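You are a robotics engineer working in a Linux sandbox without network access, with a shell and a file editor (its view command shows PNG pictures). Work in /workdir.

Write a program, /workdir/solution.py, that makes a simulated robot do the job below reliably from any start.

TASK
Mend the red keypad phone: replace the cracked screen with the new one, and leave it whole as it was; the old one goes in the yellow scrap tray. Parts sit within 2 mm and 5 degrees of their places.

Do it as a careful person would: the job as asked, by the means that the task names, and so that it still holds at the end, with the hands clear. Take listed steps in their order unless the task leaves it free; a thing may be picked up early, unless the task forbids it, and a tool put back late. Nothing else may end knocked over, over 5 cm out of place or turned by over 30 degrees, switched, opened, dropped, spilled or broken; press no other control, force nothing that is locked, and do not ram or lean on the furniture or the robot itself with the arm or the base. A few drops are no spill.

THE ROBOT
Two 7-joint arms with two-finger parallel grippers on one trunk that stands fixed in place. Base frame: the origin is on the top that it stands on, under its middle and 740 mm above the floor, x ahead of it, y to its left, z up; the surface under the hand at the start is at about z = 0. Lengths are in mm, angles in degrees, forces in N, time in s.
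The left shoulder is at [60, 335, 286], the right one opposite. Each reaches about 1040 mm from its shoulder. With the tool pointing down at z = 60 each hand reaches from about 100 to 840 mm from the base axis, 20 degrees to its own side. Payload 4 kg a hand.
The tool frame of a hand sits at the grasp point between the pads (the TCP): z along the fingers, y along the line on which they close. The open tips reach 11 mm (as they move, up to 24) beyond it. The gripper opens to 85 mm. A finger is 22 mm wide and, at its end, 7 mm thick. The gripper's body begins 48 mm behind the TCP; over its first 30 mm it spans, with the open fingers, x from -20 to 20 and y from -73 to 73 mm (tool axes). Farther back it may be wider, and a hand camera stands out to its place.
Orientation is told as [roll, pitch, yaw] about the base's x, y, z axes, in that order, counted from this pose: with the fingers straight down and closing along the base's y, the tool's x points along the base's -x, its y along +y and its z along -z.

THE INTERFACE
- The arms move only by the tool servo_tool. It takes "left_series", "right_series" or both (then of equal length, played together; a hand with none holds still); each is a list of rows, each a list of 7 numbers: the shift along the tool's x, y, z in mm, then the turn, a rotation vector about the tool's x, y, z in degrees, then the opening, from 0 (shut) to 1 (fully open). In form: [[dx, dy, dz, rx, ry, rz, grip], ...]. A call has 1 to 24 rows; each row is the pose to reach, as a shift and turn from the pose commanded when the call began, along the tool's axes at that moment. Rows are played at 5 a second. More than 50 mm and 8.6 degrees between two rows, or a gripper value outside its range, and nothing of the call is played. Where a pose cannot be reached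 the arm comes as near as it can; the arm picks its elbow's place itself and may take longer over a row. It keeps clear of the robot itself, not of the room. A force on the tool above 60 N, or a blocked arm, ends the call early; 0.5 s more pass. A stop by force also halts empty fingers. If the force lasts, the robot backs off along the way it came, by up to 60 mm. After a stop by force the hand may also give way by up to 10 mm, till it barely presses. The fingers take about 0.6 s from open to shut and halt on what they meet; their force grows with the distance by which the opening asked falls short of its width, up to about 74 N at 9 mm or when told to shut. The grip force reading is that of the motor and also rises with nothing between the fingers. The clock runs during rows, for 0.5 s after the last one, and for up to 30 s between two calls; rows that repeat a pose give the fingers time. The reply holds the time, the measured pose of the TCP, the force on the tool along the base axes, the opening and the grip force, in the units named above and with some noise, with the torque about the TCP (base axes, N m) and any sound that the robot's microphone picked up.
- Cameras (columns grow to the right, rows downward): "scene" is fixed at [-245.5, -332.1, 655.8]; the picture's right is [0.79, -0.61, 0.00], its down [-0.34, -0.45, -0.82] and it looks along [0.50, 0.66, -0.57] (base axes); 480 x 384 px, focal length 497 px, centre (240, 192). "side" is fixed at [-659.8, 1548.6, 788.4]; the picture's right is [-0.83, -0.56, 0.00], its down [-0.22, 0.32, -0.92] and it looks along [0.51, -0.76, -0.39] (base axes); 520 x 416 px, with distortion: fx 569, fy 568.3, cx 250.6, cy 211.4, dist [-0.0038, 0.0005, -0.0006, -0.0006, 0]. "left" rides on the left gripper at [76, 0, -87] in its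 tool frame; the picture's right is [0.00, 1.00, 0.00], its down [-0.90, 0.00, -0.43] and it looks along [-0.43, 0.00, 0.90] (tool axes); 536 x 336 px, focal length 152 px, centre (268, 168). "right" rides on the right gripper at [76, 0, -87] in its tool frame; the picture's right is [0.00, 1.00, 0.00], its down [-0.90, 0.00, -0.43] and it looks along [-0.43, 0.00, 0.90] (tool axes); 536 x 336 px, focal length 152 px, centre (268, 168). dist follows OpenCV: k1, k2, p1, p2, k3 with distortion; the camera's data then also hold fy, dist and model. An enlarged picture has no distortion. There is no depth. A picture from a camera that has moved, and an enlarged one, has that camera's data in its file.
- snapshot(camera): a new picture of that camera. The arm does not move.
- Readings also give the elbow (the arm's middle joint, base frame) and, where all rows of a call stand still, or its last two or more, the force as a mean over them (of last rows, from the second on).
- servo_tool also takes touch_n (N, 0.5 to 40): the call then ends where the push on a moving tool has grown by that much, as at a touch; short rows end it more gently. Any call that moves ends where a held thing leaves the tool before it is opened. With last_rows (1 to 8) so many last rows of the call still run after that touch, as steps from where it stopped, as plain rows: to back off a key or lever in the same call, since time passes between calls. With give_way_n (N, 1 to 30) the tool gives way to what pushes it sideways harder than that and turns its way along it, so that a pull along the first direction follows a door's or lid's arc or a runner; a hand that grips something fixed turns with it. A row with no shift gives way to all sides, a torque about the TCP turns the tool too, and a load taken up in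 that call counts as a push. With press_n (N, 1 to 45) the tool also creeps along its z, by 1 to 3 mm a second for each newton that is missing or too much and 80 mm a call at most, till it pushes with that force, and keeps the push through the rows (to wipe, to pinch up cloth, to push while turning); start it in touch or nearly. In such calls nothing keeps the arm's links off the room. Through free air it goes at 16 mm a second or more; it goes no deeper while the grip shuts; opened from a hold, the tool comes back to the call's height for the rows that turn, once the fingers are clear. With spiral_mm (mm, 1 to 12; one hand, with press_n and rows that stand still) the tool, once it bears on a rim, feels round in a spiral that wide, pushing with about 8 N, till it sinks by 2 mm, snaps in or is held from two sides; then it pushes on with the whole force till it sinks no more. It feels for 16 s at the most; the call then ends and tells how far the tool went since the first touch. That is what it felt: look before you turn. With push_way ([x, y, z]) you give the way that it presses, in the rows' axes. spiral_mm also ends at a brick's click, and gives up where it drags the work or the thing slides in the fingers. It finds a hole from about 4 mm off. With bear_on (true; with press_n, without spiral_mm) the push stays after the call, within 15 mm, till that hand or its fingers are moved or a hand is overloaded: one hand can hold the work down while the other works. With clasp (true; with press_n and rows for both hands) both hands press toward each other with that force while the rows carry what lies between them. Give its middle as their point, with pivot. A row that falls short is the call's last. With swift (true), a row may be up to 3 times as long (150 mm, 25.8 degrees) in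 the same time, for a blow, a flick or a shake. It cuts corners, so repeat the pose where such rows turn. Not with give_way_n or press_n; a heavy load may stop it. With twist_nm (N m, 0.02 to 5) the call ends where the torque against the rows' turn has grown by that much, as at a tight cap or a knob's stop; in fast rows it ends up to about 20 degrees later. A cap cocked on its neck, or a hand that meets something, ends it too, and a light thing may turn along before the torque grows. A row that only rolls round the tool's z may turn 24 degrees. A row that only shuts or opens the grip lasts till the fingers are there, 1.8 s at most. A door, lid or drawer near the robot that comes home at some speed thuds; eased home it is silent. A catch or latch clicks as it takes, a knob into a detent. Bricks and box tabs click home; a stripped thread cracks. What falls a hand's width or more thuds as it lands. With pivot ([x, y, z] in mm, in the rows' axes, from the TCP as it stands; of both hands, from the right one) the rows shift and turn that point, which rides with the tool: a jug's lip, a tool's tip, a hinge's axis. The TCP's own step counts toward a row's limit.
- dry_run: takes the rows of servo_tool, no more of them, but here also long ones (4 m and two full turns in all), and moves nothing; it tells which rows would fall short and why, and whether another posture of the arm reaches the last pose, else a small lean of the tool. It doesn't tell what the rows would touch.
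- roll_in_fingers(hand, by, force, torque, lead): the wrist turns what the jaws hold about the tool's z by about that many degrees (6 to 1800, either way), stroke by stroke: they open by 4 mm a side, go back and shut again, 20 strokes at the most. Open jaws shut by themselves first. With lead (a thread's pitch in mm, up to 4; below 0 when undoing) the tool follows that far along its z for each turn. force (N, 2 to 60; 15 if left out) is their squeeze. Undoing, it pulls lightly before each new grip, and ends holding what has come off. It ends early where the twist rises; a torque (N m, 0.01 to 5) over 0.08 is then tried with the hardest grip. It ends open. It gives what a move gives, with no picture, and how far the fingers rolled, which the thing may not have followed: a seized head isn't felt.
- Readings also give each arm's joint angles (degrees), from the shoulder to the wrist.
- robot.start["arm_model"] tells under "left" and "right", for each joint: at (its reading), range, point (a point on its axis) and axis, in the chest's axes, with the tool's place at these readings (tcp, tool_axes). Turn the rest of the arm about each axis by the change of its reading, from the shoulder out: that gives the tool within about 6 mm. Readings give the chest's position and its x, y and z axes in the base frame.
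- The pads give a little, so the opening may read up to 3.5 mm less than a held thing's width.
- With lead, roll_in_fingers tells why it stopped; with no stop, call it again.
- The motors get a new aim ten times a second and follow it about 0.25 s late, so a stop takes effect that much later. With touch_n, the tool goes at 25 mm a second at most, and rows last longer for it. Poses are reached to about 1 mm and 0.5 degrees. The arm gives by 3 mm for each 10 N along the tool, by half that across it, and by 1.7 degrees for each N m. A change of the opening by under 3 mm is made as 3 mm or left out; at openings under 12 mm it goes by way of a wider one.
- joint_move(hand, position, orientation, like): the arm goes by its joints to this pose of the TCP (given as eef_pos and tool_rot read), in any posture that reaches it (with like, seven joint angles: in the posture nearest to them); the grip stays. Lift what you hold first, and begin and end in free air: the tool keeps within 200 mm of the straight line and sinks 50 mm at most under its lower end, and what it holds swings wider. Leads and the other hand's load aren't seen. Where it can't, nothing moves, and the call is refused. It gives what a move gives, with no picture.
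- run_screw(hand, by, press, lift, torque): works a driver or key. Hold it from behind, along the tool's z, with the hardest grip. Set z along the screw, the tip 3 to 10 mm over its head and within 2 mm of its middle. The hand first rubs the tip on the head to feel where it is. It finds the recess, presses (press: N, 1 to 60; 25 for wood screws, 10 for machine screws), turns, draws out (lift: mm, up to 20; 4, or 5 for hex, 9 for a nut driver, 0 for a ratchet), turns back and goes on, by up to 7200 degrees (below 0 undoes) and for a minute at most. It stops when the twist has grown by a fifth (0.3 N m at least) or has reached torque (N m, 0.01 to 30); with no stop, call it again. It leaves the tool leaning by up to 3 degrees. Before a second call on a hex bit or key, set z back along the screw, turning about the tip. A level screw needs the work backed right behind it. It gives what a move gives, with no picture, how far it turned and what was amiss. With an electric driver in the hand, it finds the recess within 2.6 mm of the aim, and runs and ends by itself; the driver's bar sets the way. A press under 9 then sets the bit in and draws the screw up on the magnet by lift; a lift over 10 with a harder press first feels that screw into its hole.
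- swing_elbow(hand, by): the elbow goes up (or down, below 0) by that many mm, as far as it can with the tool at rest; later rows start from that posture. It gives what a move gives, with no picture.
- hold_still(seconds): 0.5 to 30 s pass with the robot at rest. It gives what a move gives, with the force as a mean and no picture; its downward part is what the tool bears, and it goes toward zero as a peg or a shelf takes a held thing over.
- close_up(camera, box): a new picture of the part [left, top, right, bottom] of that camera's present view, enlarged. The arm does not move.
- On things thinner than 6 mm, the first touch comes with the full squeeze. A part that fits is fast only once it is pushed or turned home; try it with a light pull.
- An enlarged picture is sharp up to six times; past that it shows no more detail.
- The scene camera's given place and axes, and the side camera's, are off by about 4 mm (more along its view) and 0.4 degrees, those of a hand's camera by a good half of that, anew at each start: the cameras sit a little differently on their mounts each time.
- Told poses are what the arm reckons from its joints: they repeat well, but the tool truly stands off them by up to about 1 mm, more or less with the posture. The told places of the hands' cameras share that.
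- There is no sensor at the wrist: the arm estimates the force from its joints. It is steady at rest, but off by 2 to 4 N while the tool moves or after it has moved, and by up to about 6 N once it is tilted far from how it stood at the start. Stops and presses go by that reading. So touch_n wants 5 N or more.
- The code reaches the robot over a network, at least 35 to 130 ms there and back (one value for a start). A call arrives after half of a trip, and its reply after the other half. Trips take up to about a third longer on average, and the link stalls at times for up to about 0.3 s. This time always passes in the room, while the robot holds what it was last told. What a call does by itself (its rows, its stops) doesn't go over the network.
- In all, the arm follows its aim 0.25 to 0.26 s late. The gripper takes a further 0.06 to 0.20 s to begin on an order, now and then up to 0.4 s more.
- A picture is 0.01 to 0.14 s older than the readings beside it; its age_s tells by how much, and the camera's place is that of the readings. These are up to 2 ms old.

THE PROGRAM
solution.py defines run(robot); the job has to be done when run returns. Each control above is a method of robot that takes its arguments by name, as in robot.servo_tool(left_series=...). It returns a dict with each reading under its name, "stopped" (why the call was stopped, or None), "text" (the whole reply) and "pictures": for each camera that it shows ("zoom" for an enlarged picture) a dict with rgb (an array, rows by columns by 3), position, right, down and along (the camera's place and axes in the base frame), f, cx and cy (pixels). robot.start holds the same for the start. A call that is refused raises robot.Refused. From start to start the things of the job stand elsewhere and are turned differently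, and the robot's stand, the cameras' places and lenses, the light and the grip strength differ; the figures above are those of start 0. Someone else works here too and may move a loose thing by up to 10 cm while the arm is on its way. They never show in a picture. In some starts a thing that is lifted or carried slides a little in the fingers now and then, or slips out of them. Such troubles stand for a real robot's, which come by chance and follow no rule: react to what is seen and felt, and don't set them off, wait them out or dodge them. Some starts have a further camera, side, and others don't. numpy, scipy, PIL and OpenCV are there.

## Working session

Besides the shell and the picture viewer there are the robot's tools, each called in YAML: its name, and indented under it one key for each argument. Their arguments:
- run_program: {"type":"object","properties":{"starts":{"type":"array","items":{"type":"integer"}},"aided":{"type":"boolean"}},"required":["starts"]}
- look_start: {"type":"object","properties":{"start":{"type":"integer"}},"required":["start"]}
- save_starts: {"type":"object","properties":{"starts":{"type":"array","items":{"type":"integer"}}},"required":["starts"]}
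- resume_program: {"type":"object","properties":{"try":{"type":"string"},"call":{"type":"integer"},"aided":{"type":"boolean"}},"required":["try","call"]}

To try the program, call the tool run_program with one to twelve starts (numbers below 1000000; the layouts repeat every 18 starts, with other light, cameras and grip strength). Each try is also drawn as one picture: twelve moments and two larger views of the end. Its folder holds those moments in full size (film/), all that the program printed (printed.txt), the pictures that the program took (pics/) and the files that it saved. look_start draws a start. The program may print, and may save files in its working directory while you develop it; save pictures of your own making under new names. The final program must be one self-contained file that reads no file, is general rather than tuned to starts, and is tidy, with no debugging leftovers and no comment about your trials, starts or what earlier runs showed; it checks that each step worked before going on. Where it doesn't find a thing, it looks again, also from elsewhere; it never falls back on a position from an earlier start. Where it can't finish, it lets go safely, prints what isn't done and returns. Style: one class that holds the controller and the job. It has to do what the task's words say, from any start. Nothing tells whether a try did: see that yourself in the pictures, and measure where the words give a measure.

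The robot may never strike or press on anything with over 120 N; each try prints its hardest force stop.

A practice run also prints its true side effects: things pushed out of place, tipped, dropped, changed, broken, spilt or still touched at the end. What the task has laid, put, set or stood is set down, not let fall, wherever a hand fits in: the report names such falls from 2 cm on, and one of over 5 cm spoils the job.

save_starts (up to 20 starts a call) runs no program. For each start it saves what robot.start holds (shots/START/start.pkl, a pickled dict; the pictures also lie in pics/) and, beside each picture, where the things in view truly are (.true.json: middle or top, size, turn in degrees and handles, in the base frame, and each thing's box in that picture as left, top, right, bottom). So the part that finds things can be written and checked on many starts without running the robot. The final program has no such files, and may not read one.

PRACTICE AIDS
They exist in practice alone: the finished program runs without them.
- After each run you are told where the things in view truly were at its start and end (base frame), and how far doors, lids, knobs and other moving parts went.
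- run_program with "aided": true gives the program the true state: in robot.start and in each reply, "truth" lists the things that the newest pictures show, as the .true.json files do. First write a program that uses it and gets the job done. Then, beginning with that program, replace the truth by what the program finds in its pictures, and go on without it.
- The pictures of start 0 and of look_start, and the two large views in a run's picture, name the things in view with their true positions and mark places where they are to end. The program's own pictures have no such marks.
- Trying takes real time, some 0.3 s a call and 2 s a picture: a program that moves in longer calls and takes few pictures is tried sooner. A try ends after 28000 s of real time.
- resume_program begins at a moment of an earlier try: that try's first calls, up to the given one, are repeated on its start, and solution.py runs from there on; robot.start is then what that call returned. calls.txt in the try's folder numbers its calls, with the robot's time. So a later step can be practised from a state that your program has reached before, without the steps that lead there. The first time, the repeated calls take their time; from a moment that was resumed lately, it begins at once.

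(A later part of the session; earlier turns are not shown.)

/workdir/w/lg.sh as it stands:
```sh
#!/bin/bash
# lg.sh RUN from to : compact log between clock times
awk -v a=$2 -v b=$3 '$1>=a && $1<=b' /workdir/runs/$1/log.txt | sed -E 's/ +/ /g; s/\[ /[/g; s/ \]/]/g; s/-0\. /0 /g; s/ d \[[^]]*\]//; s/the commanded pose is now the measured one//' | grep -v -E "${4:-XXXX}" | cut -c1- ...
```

```bash
cd /workdir; sed -n 305,410p w/s_job.py
```

```text
        hand, name = self.holding
        self.places[name] = self.tool(hand) @ self.in_hand
        return abs(self.opening(hand) - PARTS[name].size[0]) < 3.5

    def gauge(self):
        """Measure how the part sits in the fingers; False if it isn't seen there."""
        hand, name = self.holding
        T = self.measure(hand, name, self.places[name]) if self.holds() else None
        if T is None or abs(T[2, 3] - self.places[name][2, 3]) > 6:
            return False
        self.places[name], self.in_hand = T, inv(self.tool(hand)) @ T
        return True

    def let_go(self):
        hand, name = self.holding
        self.grip(hand, PARTS[name].size[0] + 9)
        self.holding = None
        self.rise(hand, 18)

    def in_place(self, name):
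        """Whether the part lies level in its seat or its slot, where the plain grip takes it."""
        return tilt(self.places[name]) < 1 and (self.lies_at(name, self.seat(name), 2.5)
                                                or self.lies_at(name, self.slot(name), 6))

    def grip_pose(self, hand, name, grip, depth):
        (width, length, _), (share, lean) = PARTS[name].size, grip
        return reach_for(hand, self.places[name], (0, PARTS[name].grip[0] + share * length, -depth), width, lean)

    def choose_grip(self, hand, name, failed):
        """The grip within reach that leaves the fingers most room, is plainest and has failed least."""
        if self.lies_at(name, self.seat(name), 2.5) or (self.in_place(name) and len(failed) < 3):
            return GRIPS[0]
        depth, thickness = PARTS[name].grip[1], PARTS[name].size[2]
        room = np.array([self.clearance(self.grip_pose(hand, name, grip, min(depth, thickness)), name) for grip in GRIPS])
        costs = np.clip(min(room.max(), 0) - room, 0, 5)
        costs += [2 * abs(share) + (57 - lean) / 30 + 0.3 * failed.count((share, lean)) ** 2 for share, lean in GRIPS]
        for index in np.argsort(costs, kind='stable'):
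            if self.can_reach(hand, [self.grip_pose(hand, name, GRIPS[index], down) for down in (-12, depth)]):
                return GRIPS[index]
        return GRIPS[0]

    def reach_down(self, hand, name, grip, deeper):
        """Bring the open fingers down beside the part; False if they didn't get there."""
        part, T = PARTS[name], self.places[name]
        if name == 'plate' and any(self.lies_at(screen, T, 12) for screen in ('cracked screen', 'new screen')):
            self.places[name] = moved(T, Z * self.tap(hand, T))
            goal = self.grip_pose(hand, name, grip, self.pinch + deeper / 2)
            self.asked[hand] = part.size[0] + 9
            return self.move(hand, moved(goal, Z * 6)) and self.settle(hand, goal, 0.7, 0.12)
        depth = part.grip[1] + 2 * abs(deeper) + (0 if self.in_place(name) else 1.5 + part.size[2] / 6)
        goal, over = self.grip_pose(hand, name, grip, depth), depth + 2.5
        if not self.in_place(name):
            over = max(over + 1, 1 - self.clearance(goal, name))
        self.asked[hand] = part.size[0] + 9
        if grip != GRIPS[0]:
            self.move(hand, moved(goal, Z * max(over + 5, self.aim[hand][2, 3] - goal[2, 3])))
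        if not self.settle(hand, moved(goal, Z * over), 0.45 if self.in_place(name) else 0.9):
            return False
        self.touch(hand, over)
        return self.tool(hand)[2, 3] < goal[2, 3] + depth + 1

    def drag(self, hand, name):
        """Slide a part away from its neighbours, with the fingertips on its top."""
        T, (width, length, thickness) = self.places[name], PARTS[name].size

        def crowding(goal):
            higher = self.ground(apply(goal, lattice(width + 24, length)), name) + thickness - T[2, 3]
            return np.clip(higher - 0.3, 0, 1).sum() + np.linalg.norm(gap(goal, self.slot(name))[0]) / 15

        goal = min((moved(T, turn(Z * angle) @ X * 18) for angle in range(0, 360, 45)), key=crowding)
        self.asked[hand] = 20
        self.move(hand, moved(reach_for(hand, T, (0, 0, 0), 20), Z * 10), step=4)
        if self.touch(hand, 16):
            self.move(hand, moved(self.aim[hand], gap(goal, T)[0]), step=2, loaded=True,
                      press_n=7, push_way=(-self.aim[hand][2, :3]).tolist())
            self.aim[hand], self.places[name] = self.tool(hand), goal
        self.rise(hand, 15)
        self.trail.append(T[:3, 3])

    def pick(self, hand, name):
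        """Find the part, grip it by its sides and lift it clear; True if it was the plain grip."""
        part, failed = PARTS[name], []
        for attempt, deeper in enumerate((0, 0.25, 0.5, 0, -0.2, 0.8, 0.3, 1.2, 0.6, 0.2, 1.5, 0.8)):
            self.trail = [self.locate(hand, name)[:3, 3]]
            if attempt % 3 == 2 and not self.in_place(name):
                self.drag(hand, name)
                self.locate(hand, name)
                failed = failed[1:]
            grip = self.choose_grip(hand, name, failed)
            failed.append(grip)
            plain = grip == GRIPS[0] and self.in_place(name)
            if self.reach_down(hand, name, grip, deeper):
                T, snapped = self.places[name], part.snaps and self.lies_at(name, self.seat(name), 3)
                self.holding, self.in_hand = (hand, name), inv(self.tool(hand)) @ T
                self.grip(hand, part.size[0] - 11)
                if self.holds():
                    self.rise(hand, 15 if snapped else 8, 0.6 if snapped else 2.0)
                    if self.holds():
                        return self.gauge() and plain
                self.holding, self.places[name] = None, T
                if self.opening(hand) > part.size[0] - 7:
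                    self.grip(hand, self.opening(hand) + 4)
            self.rise(hand, 18)
        raise RuntimeError(f'the {name} could not be picked up')

    def outline(self, tool):
```

```bash
cd /workdir; cat w/s_vision.py
```

```text
"""Replace the cracked screen of the red keypad phone.

The left hand takes the phone apart onto the ribbed rest and builds it up again. The right hand
brings the new screen to the rest and takes the cracked one to the scrap tray. Both hands lean,
so that one corner of each pad grips a part while the hand camera looks down on it.

Poses are 4 x 4 matrices in the base frame (mm). A part's frame sits in the middle of its top face,
with y along the phone toward the camera end and z up.
"""
import re
from collections import namedtuple
from functools import partial

import cv2
import numpy as np
from scipy.ndimage import gaussian_filter1d
from scipy.spatial.transform import Rotation

X, Y, Z = np.eye(3)


# ---------------------------------------------------------------- geometry

def turn(rotvec):
    return Rotation.from_rotvec(rotvec, degrees=True).as_matrix()


def rotvec(R):
    return Rotation.from_matrix(R[:3, :3]).as_rotvec(degrees=True)


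def pose(p=(0, 0, 0), R=np.eye(3)):
    T = np.eye(4)
    T[:3, :3], T[:3, 3] = R, p
    return T


def inv(T):
    return np.linalg.inv(T)


def apply(T, points):
    return np.asarray(points, float) @ T[:3, :3].T + T[:3, 3]


def moved(T, shift):
    return pose(T[:3, 3] + shift, T[:3, :3])


def heading(T):
    return np.degrees(np.arctan2(-T[0, 1], T[1, 1]))


def tilt(T):
    return np.degrees(np.arccos(np.clip(T[2, 2], -1, 1)))


def flat(x, y, z, yaw=0.0):
    return pose((x, y, z), turn(Z * yaw))


def wrap(angle, period=360):
    return (angle + period / 2) % period - period / 2


def gap(A, B):
    """Shift and turn from pose B to pose A, along the base axes."""
    return A[:3, 3] - B[:3, 3], rotvec(A[:3, :3] @ B[:3, :3].T)


def blend(A, B, share):
    shift, spin = gap(B, A)
    return pose(A[:3, 3] + share * shift, turn(share * spin) @ A[:3, :3])


def fingertip(opening):
    """How far the pads reach beyond the TCP."""
    return np.sqrt(57.5 ** 2 - (opening / 2 - 5.5) ** 2) - 33


def gripper_boxes(opening):
    """Opposite corners, in the tool frame, of boxes round one finger's pad and links and round the body."""
    half, tip = opening / 2, fingertip(opening)
    return np.array([((-12, half - 0.7, tip - 37), (12, half + 8, tip + 0.5)),
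                     ((-14, half + 4, tip - 45), (14, half + 14, tip - 9)),
                     ((-20, half - 1, -60), (20, half + 32, tip - 42)),
                     ((-37, -60, -130), (37, 60, -62))])


# ---------------------------------------------------------------- shapes
# An edge point is (x, y, z, outward normal, sign); sign is +1 where it is brighter outside,
# -1 where it is darker outside and 0 where that depends on the background.

def line(a, b, normal, sign=0, spacing=1.5):
    count = max(2, int(np.linalg.norm(np.subtract(b, a)) / spacing) + 1)
    return np.array([[*p, *normal, sign] for p in np.linspace(a, b, count)])


def box(y, width, length, z=0.0, corner=1.0, sign=0, sides='lrfb', spacing=1.5):
    a, b, c = width / 2, length / 2, corner
    ends = {'l': ((-a, y - b + c, z), (-a, y + b - c, z), -X), 'r': ((a, y - b + c, z), (a, y + b - c, z), X),
            'f': ((c - a, y + b, z), (a - c, y + b, z), Y), 'b': ((c - a, y - b, z), (a - c, y - b, z), -Y)}
    return np.vstack([line(*ends[side], sign, spacing) for side in sides])


def ring(y, radius, z=0.0, sign=0):
    normals = [turn(Z * a) @ X for a in range(0, 360, 15)]
    return np.array([[*(radius * n + (0, y, z)), *n, sign] for n in normals])


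# size: width, length, thickness; patches: (colour, y, width, length) areas on the top face;
# grip: y of the pad corners and their depth under the top; seat: its place from the cover's top;
# rim: how far above its seat it stands when it hangs on the guides; snaps: whether it clicks in.
Part = namedtuple('Part', 'size edges patches grip seat rim snaps')

SCREEN_EDGES = [box(0, 33.7, 41.7), box(-15.4, 14, 11, sides='lrf')]
BATTERY_EDGES = [box(-4.8, 30, 40, corner=1.5, sign=-1), box(20.9, 30, 9.5, corner=1.5, sign=-1, sides='lrf')]
BATTERY_PATCHES = [('grey', -4.6, 26, 36), ('blue', 21, 26, 7)]
BATTERY_IN_FRAME = pose((0, -19, 0))
PARTS = {
    'cover': Part((48, 112, 15),
                  np.vstack([box(0, 48, 112, -1, 9, sides='fb'), box(0, 48, 44, -1, sides='lr'),
                             box(40, 48, 16, -1, sides='lr'), box(-40, 48, 16, -1, sides='lr'), ring(41, 5.4, 0, 1)]),
                  [('red', -8, 40, 80)], (0, 4.5), (0, 0, 0), 10, True),
    'frame': Part((48, 112, 14),
                  np.vstack([box(0, 47.6, 110.4, -5, 9, spacing=4), box(25, 22, 13, 0, 4, -1), box(40.8, 8.6, 8.6, 0, 1, -1)]
                            + [edges - (0, 19, 0, 0, 0, 0, 0) for edges in BATTERY_EDGES]),
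                  [('grey', 0, 40, 100), ('blue', 2, 26, 7)], (-5, 11.5), (0, 0, -1), 6.5, True),
    'battery': Part((34, 54, 5), np.vstack(BATTERY_EDGES), BATTERY_PATCHES, (0, 3.5), (0, -19, -1), 5.5, False),
    'board': Part((39, 100, 1.2),
                  np.vstack([box(0.2, 38.8, 100, 0, 2), box(30.9, 26, 26, 1.6, 1.5, -1), box(-20.2, 16, 25.2, 1, 1.5)]),
                  [('green', 4, 34, 22), ('green', -42, 34, 12), ('grey', 30, 22, 22)], (0, 3.3), (0, 0, -9.2), 3.5, True),
    'plate': Part((34, 42, 1.6),
                  np.vstack([box(0, 33.7, 41.6), box(10, 21.8, 9.9, 0, 3, 1), box(-10, 21.8, 9.9, 0, 3, 1)]),
                  [('grey', 0, 30, 38)], (0, 2.5), (0, 26, -10.6), 1.5, False),
    'cracked screen': Part((34, 42, 3.4), np.vstack(SCREEN_EDGES),
                           [('grey', 6, 19, 17), ('orange', -15.5, 11, 8)], (0, 3.2), (0, 26, -12.2), 4.8, False),
    'new screen': Part((34, 42, 3.4), np.vstack(SCREEN_EDGES + [box(6, 22, 20, 0, 1.5, 1)]),
                       [('green', 6, 19, 17), ('orange', -15.5, 11, 8)], (0, 3.2), (0, 26, -12.2), 4.8, False),
}
SURE, FOUND = 0.88, 0.68
HUES = {'red': (2, 16), 'orange': (30, 13), 'yellow': (48, 14), 'green': (135, 40), 'blue': (205, 25)}


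# ---------------------------------------------------------------- vision
# A view is a picture's dict, with the camera's place corrected and the hand's pose and opening added.

def camera_pose(picture):
    return pose(picture['position'], np.transpose([picture['right'], picture['down'], picture['along']]))


def project(view, points):
    d = np.asarray(points, float) - view['position']
    depth = np.maximum(d @ view['along'], 1e-3)
    return np.stack([view['cx'] + view['f'] * (d @ view['right']) / depth,
                     view['cy'] + view['f'] * (d @ view['down']) / depth], -1)


def sample(view, points, layer='root'):
    uv = np.clip(project(view, points) - 0.5, -1e4, 1e4).astype(np.float32)
    return cv2.remap(view[layer], uv[..., 0], uv[..., 1], cv2.INTER_LINEAR, borderMode=cv2.BORDER_REPLICATE)


def visible(view, points):
    """Which points lie within the picture and are not behind the gripper."""
    height, width = view['rgb'].shape[:2]
    uv = project(view, points)
    seen = (uv > 2).all(-1) & (uv[..., 0] < width - 2) & (uv[..., 1] < height - 2)
    if 'tool' not in view:
        return seen
    to_tool = inv(view['tool'])
    eye, ray = apply(to_tool, view['position']), apply(to_tool, points)
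    ray = ray - eye
    ray[..., 1] = np.abs(ray[..., 1] + eye[1]) - eye[1]
    for low, high in gripper_boxes(view['opening']):
        with np.errstate(divide='ignore', invalid='ignore'):
            a, b = (low - eye) / ray, (high - eye) / ray
        enter, leave = np.minimum(a, b).max(-1), np.maximum(a, b).min(-1)
        seen &= ~((enter < leave) & (enter < 1) & (leave > 0))
    return seen


def colour_map(root, colour):
    """How well each pixel fits the colour, from 0 to 1."""
    hue, saturation, value = cv2.split(cv2.cvtColor(root * root, cv2.COLOR_RGB2HSV))
    vivid = np.clip((saturation - 0.27) / 0.16, 0, 1) * np.clip((value - 0.06) / 0.06, 0, 1)
    if colour == 'grey':
        return 1 - np.clip((saturation - 0.36) / 0.16, 0, 1) * np.clip((value - 0.08) / 0.08, 0, 1)
    middle, spread = HUES[colour]
    return vivid * np.clip((spread - np.abs(wrap(hue - middle))) / 6 + 1, 0, 1)


def edge_response(view, edges, T, reach):
    """Offsets along the normals, and each edge point's contrast at these offsets."""
    points, normals = apply(T, edges[:, :3]), edges[:, 3:6] @ T[:3, :3].T
    along = np.cross(T[:3, 2], normals)
    step = max(0.08, reach / 30)
    count = int(reach / step) + 4
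    offsets = np.arange(-count, count + 1) * step
    rays = points[:, None] + offsets[:, None] * normals[:, None]
    profile = np.mean([sample(view, rays + t * along[:, None]) for t in (-0.5, 0, 0.5)], 0)
    pixel = np.median((points - view['position']) @ view['along']) / view['f']
    blur = max(1.2 * step, 0.6 * pixel)
    slope = gaussian_filter1d(profile, blur / step, axis=1, order=1) * 2.5 * np.hypot(blur, pixel) / step
    contrast = np.linalg.norm(slope, axis=2)
    contrast[slope.sum(2) * edges[:, 6:] < 0] = 0
    return offsets[4:-4], contrast[:, 4:-4]


def vote(view, edges, T, reach, swing):
    """The shift (up to reach) and turn (up to swing) in the part's plane that meets most edges."""
    lever = np.radians(np.cross(edges[:, :3], edges[:, 3:6])[:, 2])
    longest = np.abs(lever).max()
    offsets, contrast = edge_response(view, edges, T, 1.2 * reach + swing * longest)
    votes, step = contrast / (contrast + 0.08), offsets[1] - offsets[0]
    shifts = np.arange(-reach, reach + step / 2, step)
    normals, group = np.unique(edges[:, 3:5].round(2), axis=0, return_inverse=True)
    best = (-1, 0, 0, 0)
    for angle in np.linspace(-swing, swing, 2 * int(swing * longest / step) + 1):
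        index = np.rint((shifts + angle * lever[:, None] - offsets[0]) / step).astype(int)
        met = np.take_along_axis(votes, np.clip(index, 0, len(offsets) - 1), 1)
        total = sum(np.interp(shifts[:, None] * n[0] + shifts * n[1], shifts, met[group.ravel() == k].sum(0))
                    for k, n in enumerate(normals))
        i, j = np.unravel_index(total.argmax(), total.shape)
        best = max(best, (total[i, j], shifts[i], shifts[j], angle))
    return T @ flat(best[1], best[2], 0, best[3])


def refine(view, edges, T, freedom, reaches):
    """Least-squares fit of the edges; freedom is the expected error in x, y, z and the three turns.

    Gives the pose and the share of the edge points that lie on an edge of the picture.
    """
    start, prior, rows = T, np.diag(1 / np.square(freedom)), np.arange(len(edges))
    for reach in reaches:
        offsets, contrast = edge_response(view, edges, T, reach)
        before, inner, after = contrast[:, :-2], contrast[:, 1:-1], contrast[:, 2:]
        peaks = inner * (inner >= before) * (inner > after)
        k = (peaks * np.exp(-0.5 * (offsets[1:-1] / reach) ** 2)).argmax(1)
        a, b, c = before[rows, k], inner[rows, k], after[rows, k]
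        found = offsets[k + 1] + (offsets[1] - offsets[0]) * np.clip(0.5 * (a - c) / (a - 2 * b + c - 1e-9), -1, 1)
        trust = np.clip((peaks[rows, k] - 0.03) / 0.08, 0, 1)
        normals = edges[:, 3:6] @ T[:3, :3].T
        planes = np.cross(apply(T, edges[:, :3]) + found[:, None] * normals - view['position'],
                          np.cross(T[:3, 2], normals))
        planes /= np.linalg.norm(planes, axis=1)[:, None]
        for round_ in range(5):
            arms = edges[:, :3] @ T[:3, :3].T
            miss = ((arms + T[:3, 3] - view['position']) * planes).sum(1)
            J = np.c_[planes, np.radians(np.cross(arms, planes))]
            weight = trust / (1 + (miss / (reach * (0.3 if round_ else 1))) ** 2) / 0.09
            step = -np.linalg.solve(J.T @ (J * weight[:, None]) + prior,
                                    J.T @ (weight * miss) + prior @ np.concatenate(gap(T, start)))
            T = pose(T[:3, 3] + step[:3], turn(step[3:]) @ T[:3, :3])
    return T, float(np.mean(trust * (np.abs(miss) < 0.6 * reach)))


def colour_fit(view, part, T):
    """How well the worst of the part's coloured areas agrees with the picture."""
    fits = [1.0]
    for colour, y, width, length in part.patches:
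        u, v = np.meshgrid(np.linspace(-width / 2, width / 2, 9), y + np.linspace(-length / 2, length / 2, 9))
        points = apply(T, np.dstack([u, v, 0 * u]))
        seen = visible(view, points)
        if seen.sum() > 8:
            fits.append(colour_map(sample(view, points), colour)[seen].mean())
    return min(fits)


def fit(view, part, guess, reach=4.0, swing=4.0, sway=4.0):
    """The pose of a part near the guess, and a score from 0 to 1; sway is the tilt to allow for."""
    grain = max(1.0, np.linalg.norm(guess[:3, 3] - view['position']) / view['f'] / 0.5)
    T, score = guess, 0.0
    for reaches in ((1.5, 1.0), (0.8, 0.6, 0.5)):
        edges = part.edges[visible(view, apply(T, part.edges[:, :3]))]
        if len(edges) < 0.4 * len(part.edges):
            return guess, 0.0
        if T is guess:
            T = vote(view, edges, T, reach, swing)
        T, score = refine(view, edges, T, (20, 20, 2 * sway, sway, sway, 20), grain * np.array(reaches))
    return T, score * min(1.0, colour_fit(view, part, T) / 0.6)


def best_of(results):
    return max(results, key=lambda result: result[1])


def fit_widely(view, part, guess):
    """As fit, for a part that may lie askew or higher than thought."""
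    sight = guess[:3, 3] - view['position']
    best = (guess, 0.0)
    for nearer in (0, 0.06, -0.06):
        for lean in ((0, 0), (14, 0), (-14, 0), (0, 16), (0, -16), (28, 0), (-28, 0), (0, 32), (0, -32)):
            tried = moved(guess, -nearer * sight) @ pose(R=turn((*lean, 0)))
            best = best_of([best, fit(view, part, tried, 7, 8, 8)])
            if best[1] > SURE:
                return best
    return best_of([best, fit(view, part, best[0], 2, 3, 8)])


def top_view(view, middle, half):
    """The picture seen from straight above at 1 mm a pixel, and which of its pixels are valid."""
    x, y = np.meshgrid(np.arange(-half, half + 1.0), np.arange(-half, half + 1.0))
    points = np.dstack([x, y, 0 * x]) + middle
    return sample(view, points), visible(view, points)


def candidates(view, part, middle, half, count=6):
    """Rough level poses where the part's edges and colours best match the picture."""
    root, seen = top_view(view, middle, half)
    smooth = cv2.GaussianBlur(root, (0, 0), 0.7)
    gx, gy = (cv2.Sobel(smooth, cv2.CV_32F, dx, 1 - dx) / 4 for dx in (1, 0))
    norm = (gx * gx + gy * gy).sum(2) + 0.04 ** 2
    inner = cv2.erode(seen.astype(np.uint8), np.ones((5, 5), np.uint8))
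    layers = [cv2.GaussianBlur(m.sum(2) / norm * inner, (0, 0), 1.2) for m in (gx * gx - gy * gy, 2 * gx * gy)]
    layers += [colour_map(root, patch[0]) * seen for patch in part.patches]
    size = int(np.hypot(*part.size[:2]) / 2) + 3
    found = []
    for yaw in np.arange(-180, 180, 6 if size < 45 else 4):
        T = flat(size, size, 0, yaw)
        stamps = np.zeros((len(layers), 2 * size + 1, 2 * size + 1), np.float32)
        u, v = np.rint(apply(T, part.edges[:, :3])[:, :2]).astype(int).T
        angle = 2 * (np.arctan2(part.edges[:, 4], part.edges[:, 3]) + np.radians(yaw))
        np.add.at(stamps[0], (v, u), 2 * np.cos(angle) / len(u))
        np.add.at(stamps[1], (v, u), 2 * np.sin(angle) / len(u))
        for stamp, (_, y, width, length) in zip(stamps[2:], part.patches):
            corners = apply(T, [(i * width / 2, y + j * length / 2, 0) for i, j in ((-1, -1), (1, -1), (1, 1), (-1, 1))])
            cv2.fillConvexPoly(stamp, np.rint(corners[:, :2]).astype(np.int32), 1)
            stamp /= stamp.sum() * len(part.patches)
        match = sum(cv2.filter2D(layer.astype(np.float32), -1, stamp, borderType=cv2.BORDER_CONSTANT)
                    for layer, stamp in zip(layers, stamps))
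        for _ in range(2):
            _, score, _, (u, v) = cv2.minMaxLoc(match)
            found.append((score, u, v, yaw))
            cv2.circle(match, (u, v), 15, -1, -1)
    kept = []
    for _, u, v, yaw in sorted(found, reverse=True):
        if all(np.hypot(u - a, v - b) > 8 or abs(wrap(yaw - c)) > 20 for a, b, c in kept):
            kept.append((u, v, yaw))
            if len(kept) == count:
                break
    return [flat(middle[0] + u - half, middle[1] + v - half, middle[2], yaw) for u, v, yaw in kept]


def search(view, part, middle, half):
    """The best pose of the part within half of the middle, and its score."""
    best = (None, 0.0)
    for guess in candidates(view, part, middle, half):
        T, score = fit_widely(view, part, guess)
        if tilt(T) < 50 and -6 < T[2, 3] < 55:
            best = best_of([best, (T, score)])
        if best[1] > SURE:
            break
    return best


def find_areas(view, colour, middle, half, size):
    """Level poses of the rectangles of this colour and size (x, y), the nearest to the middle first."""
    root, seen = top_view(view, middle, half)
    mask = ((colour_map(root, colour) > 0.5) & seen).astype(np.uint8)
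    mask = cv2.morphologyEx(cv2.morphologyEx(mask, cv2.MORPH_OPEN, np.ones((3, 3))), cv2.MORPH_CLOSE, np.ones((9, 9)))
    areas = []
    for contour in cv2.findContours(mask, cv2.RETR_EXTERNAL, cv2.CHAIN_APPROX_NONE)[0]:
        (u, v), sides, yaw = cv2.minAreaRect(contour)
        if (sides[0] > sides[1]) != (size[0] > size[1]):
            sides, yaw = sides[::-1], yaw + 90
        if all(0.88 < ratio < 1.35 for ratio in np.divide(sides, size)):
            areas.append(flat(middle[0] + u - half, middle[1] + v - half, middle[2], wrap(yaw, 180)))
    return sorted(areas, key=lambda T: np.linalg.norm(T[:3, 3] - middle))


def camera_error(view, tool, opening):
    """How far the hand camera sits off its told place (tool axes), from the light strips on the pads."""
    edges = []
    for side in (-1, 1):
        inner, outer = side * (opening / 2 + 2.07), side * (opening / 2 + 6.87)
        edges += [line((inner, -2, 0), (inner, -32, 0), side * X, 1), line((outer, -12, 0), (outer, -32, 0), side * X, -1),
                  line((inner + side, -34.7, 0), (outer - side, -34.7, 0), Y, 1, 0.3),
                  line((inner, 0, 0), (outer - side, 0, 0), Y, 0, 0.5)]
    edges = np.vstack(edges)
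    told = tool @ pose((11, 0, fingertip(opening)), np.eye(3)[:, (1, 2, 0)])
    sight = apply(told, (0, -17, 0)) - view['position']
    results = [refine(view, edges, vote(view, edges, moved(told, farther * sight), 9, 0),
                      (50, 50, 50, 0.01, 0.01, 0.01), (1.2, 0.7, 0.5)) for farther in (-0.06, -0.03, 0, 0.03, 0.06)]
    T, score = best_of(results)
    return tool[:3, :3].T @ (told[:3, 3] - T[:3, 3]) - (2.15, 0, 0.5), score
```

```bash
cd /workdir; cat w/s_dev.py w/x_drop.py w/x_pull.py w/res.py w/vw.py w/ed.py; ls runs | tail -30
```

```text
# ---- development logging
import pickle as _pk, traceback as _tb, time as _time
np.set_printoptions(precision=2, suppress=True, linewidth=220)
_KEY={'cover':'red battery cover','frame':'inner frame','board':'keypad board','plate':'backing plate','bare frame':'inner frame'}
def _p(T): return 'None' if T is None else '%s r%s'%(T[:3,3],rotvec(T))
class Dev(PhoneRepair):
    def __init__(s,robot):
        s.f=open('log.txt','w',buffering=1); s.shots=[]; s.truth=None; s.depth=0; s.notes=[]
        for m in ('close_up','snapshot'):
            def wrap_(fn):
                def g(**k):
                    r=fn(**k); s.truth=r.get('truth'); return r
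                return g
            try: setattr(robot,m,wrap_(getattr(robot,m)))
            except Exception as e: print('nowrap',e)
        for h in SIDE:
            if h not in robot.start.setdefault('pictures',{}): robot.start['pictures'][h]=robot.snapshot(camera=h)['pictures'][h]
        super().__init__(robot); s.states=[]
    def save(s,tag):
        s.states.append((s.reply['clock'],tag,_pk.dumps({k:getattr(s,k) for k in 'aim asked camera_shift phone places trail holding in_hand slots pinch sounds'.split()})))
    def log(s,*a): print('%6.1f'%s.reply['clock'],' '*s.depth,*a,file=s.f)
    def note(s,t): s.notes.append(t); s.log('**',t)
    def tr(s,name):
        t=[t for t in s.truth or [] if _KEY.get(name,name) in t['name'] and 'centre' in t and (name!='battery' or 'cover' not in t['name'])]
        return 'true %s %s %s'%(t[0]['centre'],t[0]['yaw']+90,t[0]['tilt']) if t else ''
    def play(s,hand,poses,loaded=False,**o):
        ok=super().play(hand,poses,loaded,**o); t=s.reply['text']
        h=[l for l in t.split('\n') if l.startswith('heard')]
        if h: s.log('~',h)
        if not ok and 'changed by as much' not in (s.reply['stopped'] or ''):
            s.log('!!',hand,(s.reply['stopped'] or '')[:110],[l[:200] for l in t.split('\n') if 'out of reach' in l],s.tool(hand)[:3,3],'goal',poses[-1][:3,3]); s.notes.append('!'+(s.reply['stopped'] or ': reach').split(': ')[1][:22])
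        return ok
    def view(s,hand,picture):
        v=super().view(hand,picture); d={k:x for k,x in v.items() if k!='root'}; d['rgb']=cv2.imencode('.jpg',v['rgb'],[1,95,cv2.IMWRITE_JPEG_SAMPLING_FACTOR,cv2.IMWRITE_JPEG_SAMPLING_FACTOR_444])[1]
        s.shots.append(dict(v=d,hand=hand,truth=s.truth,clock=s.reply['clock'])); return v
    def measure(s,hand,name,guess):
        T=super().measure(hand,name,guess); sh=s.shots[-1]; sh.update(name=name,guess=guess,T=T)
        v=dict(sh['v']); v['rgb']=cv2.imdecode(v['rgb'],1); v['root']=np.sqrt(v['rgb'].astype(np.float32)/255)
        F,sc=fit(v,PARTS[name],guess if T is None else T,1,1)
        s.log('measure #%d'%(len(s.shots)-1),name,_p(T),'free %.2f dz %.1f'%(sc,F[2,3]-(guess if T is None else T)[2,3]),'d',None if T is None else gap(T,guess)[0],s.tr(name),'w',s.opening(hand)); return T
    def settle(s,hand,goal,*tol):
        t=s.reply['clock']; ok=super().settle(hand,goal,*tol); s.log('settle',*gap(s.tool(hand),goal),'%.0fs'%(s.reply['clock']-t)); return ok
    def touch(s,hand,depth,force=6):
        a=s.tool(hand); r=super().touch(hand,depth,force); s.log('touch %.1f'%depth,r,*gap(s.tool(hand),a)); return r
    def press(s,limit):
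        a=s.tool('left'); F=[]; m=s.move
        def mv(*x,**k):
            r=m(*x,**k); F.append(s.reply['left_ft_force']); return r
        s.move=mv; super().press(limit); del s.move; s.log('press',s.clicked,F[-2:],gap(s.tool('left'),a)[0])
        if len(F)>1: s.notes.append('p%.0f%s'%(F[-2][2],'' if s.clicked else '-'))
    def off_seat(s,name):
        r=super().off_seat(name); s.log('off_seat',np.array(r),_p(inv(s.seat(name))@s.places[name])); return r
def _wrap(m):
    def g(s,*a,**k):
        d=[x if isinstance(x,(str,int,float)) else _p(x) if isinstance(x,np.ndarray) and x.shape==(4,4) else '..' for x in a]
        s.log('>',m,*d); s.depth+=1; s.save((m,*[x for x in a if isinstance(x,str)]))
        try: r=getattr(PhoneRepair,m)(s,*a,**k)
        finally: s.depth-=1
        if m in('take_apart','survey'): s.log(s.reply['left_joint angles'],s.reply['left_elbow'])
        if m in('drag','press_home') and (m=='drag' or s.depth>1): s.notes.append(m)
        if m=='find': s.log('< found #%d'%(len(s.shots)-1),_p(s.places[a[1]]),s.tr(a[1])); s.notes.append('F')
        elif m=='come_in': s.log('<',s.camera_shift[a[0]])
        elif m=='find_tray': s.log('<',r,_p(s.places.get('tray')))
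        elif m in('survey','take_apart'): s.log('<',_p(s.phone),_p(s.places['rest']))
        elif r is not None: s.log('<',m,_p(r) if isinstance(r,np.ndarray) else r)
        if m=='choose_grip' and r!=GRIPS[0]: s.notes.append('g%s'%(r,))
        if m in('carry','insert','reach_down') and not r: s.notes.append(m[0]+'-')
        return r
    setattr(Dev,m,g)
for _m in 'come_in survey take_apart find pick tap carry put_down lay_out insert press_home install find_tray tray_goal scrap choose_grip reach_down in_tray drag take_off'.split(): _wrap(_m)
def _finish(d):
    print(d.reply['clock'],' '.join(d.notes)); _pk.dump(d.shots,open('views.pkl','wb')); _pk.dump(d.states,open('states.pkl','wb'))
def run(robot):
    d=Dev(robot)
    try: d.run()
    except Exception: print(_tb.format_exc()[-900:])
    _finish(d)

# ---- harness: lets parts go in mid-carry
import zlib as _z
class Drop(Dev):
    def __init__(s,robot):
        super().__init__(robot); s.rng=np.random.default_rng(_z.crc32(robot.start['pictures']['left']['rgb'].tobytes())); s.done=set(); s.armed=False
    def carry(s,goal):
        hand,name=s.holding; key=(name,hand,int(goal[1,3]//70))
        s.armed=key not in s.done and s.rng.random()<DROP_P and np.linalg.norm(gap(goal,s.places[name])[0])>90; s.done.add(key)
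        try: return super().carry(goal)
        finally: s.armed=False
    def move(s,hand,*goals,**k):
        if s.armed and len(goals)>4:
            s.armed=False; i=s.rng.integers(1,len(goals)); name=s.holding[1]
            super().move(hand,*goals[:i+1],**k)
            T=s.tool(hand)@s.in_hand; d=np.r_[s.rng.uniform(-12,12,2),0]; yaw=s.rng.uniform(-22,22)
            T2=pose(T[:3,3]+d,turn(Z*yaw)@T[:3,:3]); tool=T2@inv(s.in_hand); P=s.outline(tool)
            tool[2,3]+=max(0,s.ground(P,name).max()+4-P[:,2].min())
            super().move(hand,moved(s.aim[hand],Z*(tool[2,3]-s.aim[hand][2,3])),tool,step=8)
            s.note('|%s@%.0f %.0f,%.0f,%.0f:'%(name[:3],s.reply['clock'],*T2[:2,3],yaw))
            s.grip(hand,PARTS[name].size[0]+8); s.move(hand,moved(goals[i],Z*10)); s.grip(hand,PARTS[name].size[0]-11)
            return False
        return super().move(hand,*goals,**k)
DROP_P=0.6
def run(robot):
    d=Drop(robot)
    try: d.run()
    except Exception: print(_tb.format_exc()[-900:])
    _finish(d)

def run(robot):
    d=Dev(robot); d.asked['left']=57; d.phone=flat(176.1,341,31.2,0.15); d.places['frame']=d.seat('frame'); d.places['rest']=flat(155,540,11)
    for depth,step in ((13,0),(11.5,0),(9,0),(9,.6),(9,.8),(11.5,.6),(11.5,.8),(9,.6),(9,.6),(13,.8),(9,.8)):
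        goal=reach_for('left',d.seat('frame'),(0,-5,-depth),48); d.asked['left']=57
        d.settle('left',moved(goal,Z*3),0.3,0.3); d.touch('left',3); g=d.tool('left'); d.grip('left',37); d.sounds=[]; F=[d.reply['left_ft_force']]
        if step: d.rise('left',13,step)
        else:
            for i in range(20):
                d.move('left',moved(d.aim['left'],Z*0.8),loaded=True)
                if d.sounds: break
                F.append(d.reply['left_ft_force'])
        s1=d.sounds; d.sounds=[]
        d.settle('left',moved(g,Z*5),0.25); d.touch('left',8); d.press(45); s2=d.sounds; d.sounds=[]
        if len(s1)>len(s2): d.press(45)
        print(depth,step,'z%.1f'%apply(g@pad_corner(48),(0,0,0))[2],F[0],F[-1],s1,s2,d.sounds,d.notes); d.notes=[]
        d.grip('left',57); d.rise('left',8)
# res.py RUN clock 'python statement using d' : builds solution.py that resumes at the last saved state <= clock; prints the call number
import sys,pickle,base64,subprocess
run,t=sys.argv[1],float(sys.argv[2])
S=[s for s in pickle.load(open(f'/workdir/runs/{run}/states.pkl','rb')) if s[0]<=t+0.06]
s=[x for x in S if x[0]==S[-1][0]][-1]
calls=[l.split() for l in open(f'/workdir/runs/{run}/calls.txt') if l[0].isdigit()]
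c=[c for c in calls if float(c[1])<=s[0]+0.06 and c[3]=='servo_tool'][-1]
open('/workdir/w/x_res.py','w').write(f'''
import base64 as _b
def run(robot):
    d=Dev(robot); d.__dict__.update(_pk.loads(_b.b64decode({base64.b64encode(s[2])!r})))
    try:
        {sys.argv[3]}
    except Exception: print(_tb.format_exc()[-400:])
    _finish(d)
''')
subprocess.run(['/workdir/w/dev.sh','x_res.py']); print(s[:2],'call',c[0])
import sys,pickle; sys.path.insert(0,'/workdir/w')
from ev import *
exec(open('/workdir/w/s_job.py').read())
def views(run):
    S=pickle.load(open(f'/workdir/runs/{run}/views.pkl','rb'))
    for s in S:
        v=s['v']; v['rgb']=cv2.imdecode(v['rgb'],1); v['root']=np.sqrt(v['rgb'].astype(np.float32)/255)
    return S
if __name__=='__main__':
    S=views(sys.argv[1]); ims=[]
    for i in map(int,sys.argv[4:]):
        s=S[i]; im=draw(s['v'],PARTS[s['name']].edges,s['T'] if s['T'] is not None else s['guess']) if 'name' in s else s['v']['rgb'].copy()
        cv2.putText(im,f"{i} {s.get('name','')} {'NONE' if s.get('T',0) is None else ''}",(2,14),0,.5,(255,0,255)); ims.append(im)
    grid(ims,int(sys.argv[2]),float(sys.argv[3]))
def sub(f,old,new):
    s=open(f).read(); assert s.count(old)==1,(s.count(old),old); open(f,'w').write(s.replace(old,new))
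def between(f,a,b,new):
    s=open(f).read(); i=s.index(a); j=s.index(b,i+1); open(f,'w').write(s[:i]+new+s[j:])
J='/workdir/w/s_job.py'; V='/workdir/w/s_vision.py'; D='/workdir/w/s_dev.py'
027_start9
028_start3
028_start4
028_start5
028_start8
029_start10
029_start11
029_start12
029_start8
030_start0
030_start1
030_start12
030_start14
030_start15
030_start16
030_start17
030_start2
031_start14
032_start0
033_start14
034_start0
034_start1
034_start12
034_start14
034_start15
034_start16
034_start17
034_start2
035_start14
036_start14
```

```bash
cd /workdir; cat runs/034_start16/printed.txt | cut -c1-1200; w/lg.sh 034_start16 0 150 'settle|choose_grip' | head -90
```

```text
Stopped: the cover could not be laid on the rest. Not done: take the phone apart, bring the new screen, fit the new screen, scrap the cracked screen, fit the plate, fit the board, fit the frame, fit the cover.
139.8 |cov@32 177,372,-6: F c-
 0.0 > survey
 0.0 > come_in left
 6.7 < [0.92 -2.69 1.62]
 13.3 measure #3 cover [174.45 340.41 32.01] r[0 0. 0.14] free 0.99 dz 0.4 true [175.0, 340.0, 24.0] 0.0 0 w 57.9
 13.3 > tap left [174.45 340.41 32.01] r[0 0. 0.14]
 16.6 touch 9.0 True [-0.2 0.9 -4.3] [0.1 -0.06 0.08]
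 17.3 < tap -0.479304327493864
 17.3 [-32.9, 56.9, 47.3, 138.7, -45.2, 69.6, -141.1] [354.0, 529.0, 512.2]
 17.3 < [174.45 340.41 31.53] r[0. 0. 0.14] [153.84 542.46 10.53] r[0. 0. 0.]
 17.3 > take_apart
 18.6 measure #4 cover [174.59 339.99 31.55] r[0 0 0.13] free 0.99 dz 0.7 true [175.0, 340.0, 24.0] 0.0 0 w 57.9
 18.6 > take_off cover frame
 18.6 > lay_out left cover
 18.6 > pick left cover
 19.5 measure #5 cover [174.55 339.98 31.55] r[0 0 0.12] free 0.93 dz 1.0 true [175.0, 340.0, 24.0] 0.0 0 w 57.9
 19.5 > reach_down left cover .. 0
 22.5 touch 7.0 False [-0.2 0.2 -7.3] [-0.1 0 0.]
 22.5 < reach_down True
 29.6 measure #6 cover [174.44 339.66 46.83] r[0.1 0. -0.2] free 0.97 dz -0.5 true [175.0, 340.0, 39.0] 0.0 0 w 48.0
 29.6 < pick True
 29.6 > carry [50.84 550.46 25.53] r[0. 0. 0.]
 32.0 ** |cov@32 177,372,-6:
 36.9 > find left cover ..
 38.6 < found #7 [176.44 375.83 37.29] r[-8.59 0.15 -6.45] true [177.0, 374.0, 29.0] -7.0 10
 38.6 < carry False
 38.6 > pick left cover
 41.9 measure #8 cover [176.45 375.71 36.67] r[-9.09 1.44 -6.63] free 0.96 dz -0.0 true [177.0, 374.0, 29.0] -7.0 10 w 57.9
 41.9 > reach_down left cover .. 0
 45.6 touch 12.0 False [0.6 -0.5 -11.3] [0.09 -0.06 0.08]
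 45.6 < reach_down True
 48.2 measure #9 cover [177.02 375.53 43.62] r[-9.09 1.43 -6.49] free 0.93 dz 0.5 true [177.0, 374.0, 36.0] -7.0 10 w 48.0
 48.2 < pick False
 48.2 > carry [50.84 550.46 25.53] r[0. 0. 0.]
 53.2 < carry True
 53.2 > put_down 10.53149641187104
 55.4 touch 13.9 True [0.3 0.2 -5.9] [0. 0. 0.]
 58.1 measure #10 cover [50.08 552.22 25.17] r[-5.51 0.48 0.07] free 0.96 dz 0.1 true [51.0, 551.0, 16.0] 0.0 7 w 57.3
 58.1 > pick left cover
 59.0 measure #11 cover [50.42 552.36 24.95] r[-5.54 0.48 0.] free 0.96 dz 0.1 true [51.0, 551.0, 16.0] 0.0 7 w 57.3
 59.0 > reach_down left cover .. 0
 62.7 touch 12.0 False [-0.1 -0.2 -11.8] [0.1 0. 0.]
 62.7 < reach_down True
 65.0 measure #12 cover [49.92 552.07 33.19] r[-5.54 0.47 -0.19] free 0.91 dz -1.0 true [51.0, 551.0, 24.0] 0.0 7 w 48.0
 65.0 < pick False
 65.0 > carry [50.84 550.46 25.53] r[0. 0. 0.]
 66.3 < carry True
 66.3 > put_down 10.53149641187104
 68.6 touch 15.8 True [0.3 0.3 -7.7] [-0.1 -0.06 0.08]
 71.2 measure #13 cover [50.82 552.19 25.62] r[-6.05 -0.23 -0.15] free 0.96 dz -0.4 true [51.0, 551.0, 16.0] 0.0 7 w 57.0
 71.2 > pick left cover
 72.1 measure #14 cover [50.76 552.3 25.14] r[-5.75 0.13 -0.2] free 0.99 dz -0.0 true [51.0, 551.0, 16.0] 0.0 7 w 57.0
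 72.1 > reach_down left cover .. 0
 75.8 touch 12.0 False [0.4 -0.5 -11.9] [0.1 0 0.]
 75.8 < reach_down True
 78.3 measure #15 cover [50.2 552.05 32.75] r[-5.75 0.11 -0.22] free 0.92 dz -1.4 true [51.0, 551.0, 24.0] 0.0 7 w 48.0
 78.3 < pick False
 78.3 > carry [50.84 550.46 25.53] r[0. 0. 0.]
 79.6 < carry True
 79.6 > put_down 10.53149641187104
 81.8 touch 16.4 True [0.4 -0.3 -7.8] [-0.2 -0.32 0.08]
 84.5 measure #16 cover [51.08 551.92 24.98] r[-5.45 0.68 -0.21] free 0.96 dz 0.0 true [52.0, 551.0, 16.0] 0.0 7 w 57.0
 84.5 > pick left cover
 85.3 measure #17 cover [51.07 551.64 24.17] r[-5.85 0.96 -0.26] free 1.00 dz 0.1 true [52.0, 551.0, 16.0] 0.0 7 w 57.0
 85.3 > reach_down left cover .. 0
 89.0 touch 12.0 False [-0.3 0.5 -12.5] [0 0. 0.1]
 89.0 < reach_down True
 91.5 measure #18 cover [51.18 551.72 32.33] r[-5.85 0.97 -0.48] free 0.92 dz -0.6 true [52.0, 551.0, 24.0] 0.0 7 w 48.0
 91.5 < pick False
 91.5 > carry [50.84 550.46 25.53] r[0. 0. 0.]
 92.8 < carry True
 92.8 > put_down 10.53149641187104
 95.0 touch 16.9 True [0.5 0.5 -7.6] [0. 0. 0.]
 97.9 measure #19 cover [51.04 551.71 25.51] r[-6.13 0.31 -0.02] free 0.99 dz 0.0 true [52.0, 551.0, 16.0] 0.0 7 w 57.3
 97.9 > pick left cover
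 98.7 measure #20 cover [51.3 551.49 24.43] r[-5.9 0.57 -0.08] free 0.97 dz 0.1 true [52.0, 551.0, 16.0] 0.0 7 w 57.3
 98.7 > reach_down left cover .. 0
 102.4 touch 12.0 False [-0.4 0.6 -11.5] [0. 0. 0.]
 102.4 < reach_down True
 104.9 measure #21 cover [50.92 551.6 32.85] r[-5.9 0.55 -0.29] free 0.82 dz -1.2 true [52.0, 551.0, 24.0] 0.0 7 w 48.0
 104.9 < pick False
 104.9 > carry [50.84 550.46 25.53] r[0. 0. 0.]
 106.2 < carry True
 106.2 > put_down 10.53149641187104
 108.4 touch 16.4 True [0. 0.2 -8.] [-0.1 0.06 -0.08]
 111.2 measure #22 cover [50.98 551.72 25.42] r[-6.01 0.07 0.3] free 0.97 dz 0.0 true [52.0, 551.0, 16.0] 0.0 7 w 57.0
 111.2 > pick left cover
 112.0 measure #23 cover [51.33 551.6 25.05] r[-5.64 0.22 0.22] free 1.00 dz 0.0 true [52.0, 551.0, 16.0] 0.0 7 w 57.0
 112.0 > reach_down left cover .. 0
 115.7 touch 12.0 False [0.5 0.5 -11.8] [0. 0. 0.]
 115.7 < reach_down True
```

```bash
cd /workdir; cat runs/034_start2/printed.txt | cut -c1-1200; grep -n "install cover" runs/034_start2/log.txt
```

```text
Stopped: the cover did not go home. Not done: fit the cover.
689.9 |cov@37 46,549,-8: F c- |fra@86 163,467,-8: F c- |boa@131 199,548,-12: F c- |pla@176 261,568,-17: F c- |cra@213 258,448,-8: F c- F |new@258 253,237,-13: F c- |cra@339 263,218,-1: F c- g(0.34, 57) p22 |fra@451 156,470,-5: F c- p37- p39
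404: 523.6  > install cover
```

```bash
cd /workdir; w/lg.sh 034_start2 523 600 'choose_grip' | head -70; python3 w/vw.py 034_start16 2 1.0 10 14
```

```text
 523.6 < tap -0.3000939789927344
 523.6 > install cover
 523.6 > pick left cover
 526.6 measure #87 cover [51.88 551.16 31.82] r[0. 0. -0.3] free 0.86 dz -2.7 true [52.0, 549.0, 19.0] 0.0 0 w 57.6
 526.6 > reach_down left cover .. 0
 529.3 settle [0.07 0.39 -0.43] [0.1 0.19 -0.13] 3s
 531.5 touch 12.0 False [0. -0.3 -11.8] [0. 0. 0.]
 531.5 < reach_down True
 534.0 measure #88 cover [51.01 552.29 39.61] r[0. 0 0.14] free 0.78 dz -2.2 true [52.0, 549.0, 26.0] 0.0 0 w 48.1
 534.0 < pick False
 534.0 > lay_out left cover
 534.0 > carry [52. 550.58 25.83] r[0. 0. 0.]
 535.1 < carry True
 535.1 > put_down 10.831377634516599
 536.5 touch 13.8 True [0.5 1.4 -0.9] [0.1 0 -0.]
 538.0 touch 13.0 True [0. 0. 0.] [0. 0.06 -0.08]
 540.9 measure #89 cover [52.58 547.67 31.82] r[0 0 -0.83] free 0.77 dz -0.1 true [53.0, 548.0, 19.0] 0.0 0 w 56.9
 541.8 measure #90 cover [52.88 550.57 31.82] r[0. 0. -0.12] free 0.90 dz -2.8 true [53.0, 548.0, 19.0] 0.0 0 w 56.9
 541.8 > pick left cover
 542.6 measure #91 cover [52.94 548.08 31.82] r[0 0. -0.41] free 0.96 dz -3.1 true [53.0, 548.0, 19.0] 0.0 0 w 56.9
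 542.6 > reach_down left cover .. 0
 544.3 settle [0.29 -0.24 -0.03] [0. 0.26 0.1] 2s
 546.5 touch 12.0 False [0.4 0.2 -11.6] [0 -0.06 0.08]
 546.5 < reach_down True
 549.0 measure #92 cover [52.47 548.75 38.82] r[2.76 -2.6 0.76] free 0.81 dz 0.8 true [53.0, 548.0, 27.0] 0.0 0 w 48.1
 549.0 < pick False
 549.0 > lay_out left cover
 549.0 > carry [52. 550.58 25.83] r[0. 0. 0.]
 550.0 < carry True
 550.0 > put_down 10.831377634516599
 551.8 touch 17.7 True [0.4 0.1 -3.9] [0. -0.06 -0.02]
 553.4 touch 13.8 True [-0.3 -0.3 -1.4] [-0.09 -0.37 -0.02]
 556.1 measure #93 cover [51.3 551.39 27.7] r[-6.03 -4.37 -1.61] free 0.94 dz 0.1 true [52.0, 550.0, 19.0] -2.0 10 w 56.9
 556.1 > pick left cover
 556.9 measure #94 cover [50.91 551.69 28.31] r[-5.92 -5.92 -1.44] free 0.97 dz 0.1 true [52.0, 550.0, 19.0] -2.0 10 w 56.9
 556.9 > reach_down left cover .. 0
 559.7 settle [0.4 -0.13 0.47] [0.21 0.01 0.11] 3s
 561.8 touch 12.0 False [-0.7 0. -12.4] [0. 0. 0.]
 561.8 < reach_down True
 564.3 measure #95 cover [51.01 553.56 35.49] r[-8.53 -5.12 -1.52] free 0.90 dz 0.5 true [52.0, 550.0, 27.0] -2.0 9 w 48.1
 564.3 < pick False
 564.3 > carry [52. 550.58 25.83] r[0. 0. 0.]
 565.9 < carry True
 565.9 > put_down 10.831377634516599
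 568.1 touch 17.6 True [0. -0.5 -8.1] [-0.4 0.14 0.05]
 571.0 measure #96 cover [52.02 548.9 31.82] r[0 0 0.08] free 0.96 dz -3.4 true [51.0, 549.0, 19.0] 0.0 0 w 56.9
 571.8 measure #97 cover [51.58 550.48 31.82] r[0. 0 -0.06] free 0.85 dz -2.7 true [51.0, 549.0, 19.0] 0.0 0 w 56.9
 571.8 > pick left cover
 572.8 measure #98 cover [51.72 550.67 31.82] r[0. 0 -0.26] free 0.86 dz -2.8 true [51.0, 549.0, 19.0] 0.0 0 w 56.9
 572.8 > reach_down left cover .. 0
 574.3 settle [0.34 -0.42 -0.13] [0.3 -0.19 0.18] 2s
 575.8 touch 7.0 False [-0.7 0.7 -6.7] [0. 0. 0.]
 575.8 < reach_down True
 579.0 measure #99 cover [51.6 550.9 31.82] r[0. 0 -0.3] free 0.86 dz -2.6 true [51.0, 549.0, 19.0] 0.0 0 w 57.6
 579.0 > reach_down left cover .. 0.25
 581.8 settle [-0.45 0.44 0.07] [0.1 -0.13 -0.15] 3s
 584.1 touch 12.5 False [0. 0. -12.8] [-0.1 0. -0.]
 584.1 < reach_down True
 586.7 measure #100 cover [51.32 551.09 35.2] r[-3.4 -0.4 -0.04] free 0.86 dz -0.3 true [51.0, 549.0, 27.0] 0.0 0 w 48.1
 586.7 < pick False
 586.7 > lay_out left cover
 586.7 > carry [52. 550.58 25.83] r[0. 0. 0.]
 587.7 < carry True
 587.7 > put_down 10.831377634516599
 589.8 touch 17.3 True [-0.6 -0.1 -7.] [-0.1 0. -0.]
 591.5 touch 10.2 True [-0.3 0.7 -1.9] [0 -0.21 0.02]
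 594.2 measure #101 cover [51.6 548.94 31.82] r[0 0 -0.32] free 0.97 dz -3.5 true [52.0, 549.0, 19.0] 0.0 0 w 56.9
 595.1 measure #102 cover [51.87 551.68 31.82] r[0. 0 -0.17] free 0.89 dz -2.8 true [52.0, 549.0, 19.0] 0.0 0 w 56.9
 595.1 > pick left cover
 596.0 measure #103 cover [51.89 551.31 31.82] r[0. 0 0.32] free 0.87 dz -2.8 true [52.0, 549.0, 19.0] 0.0 0 w 56.9
```

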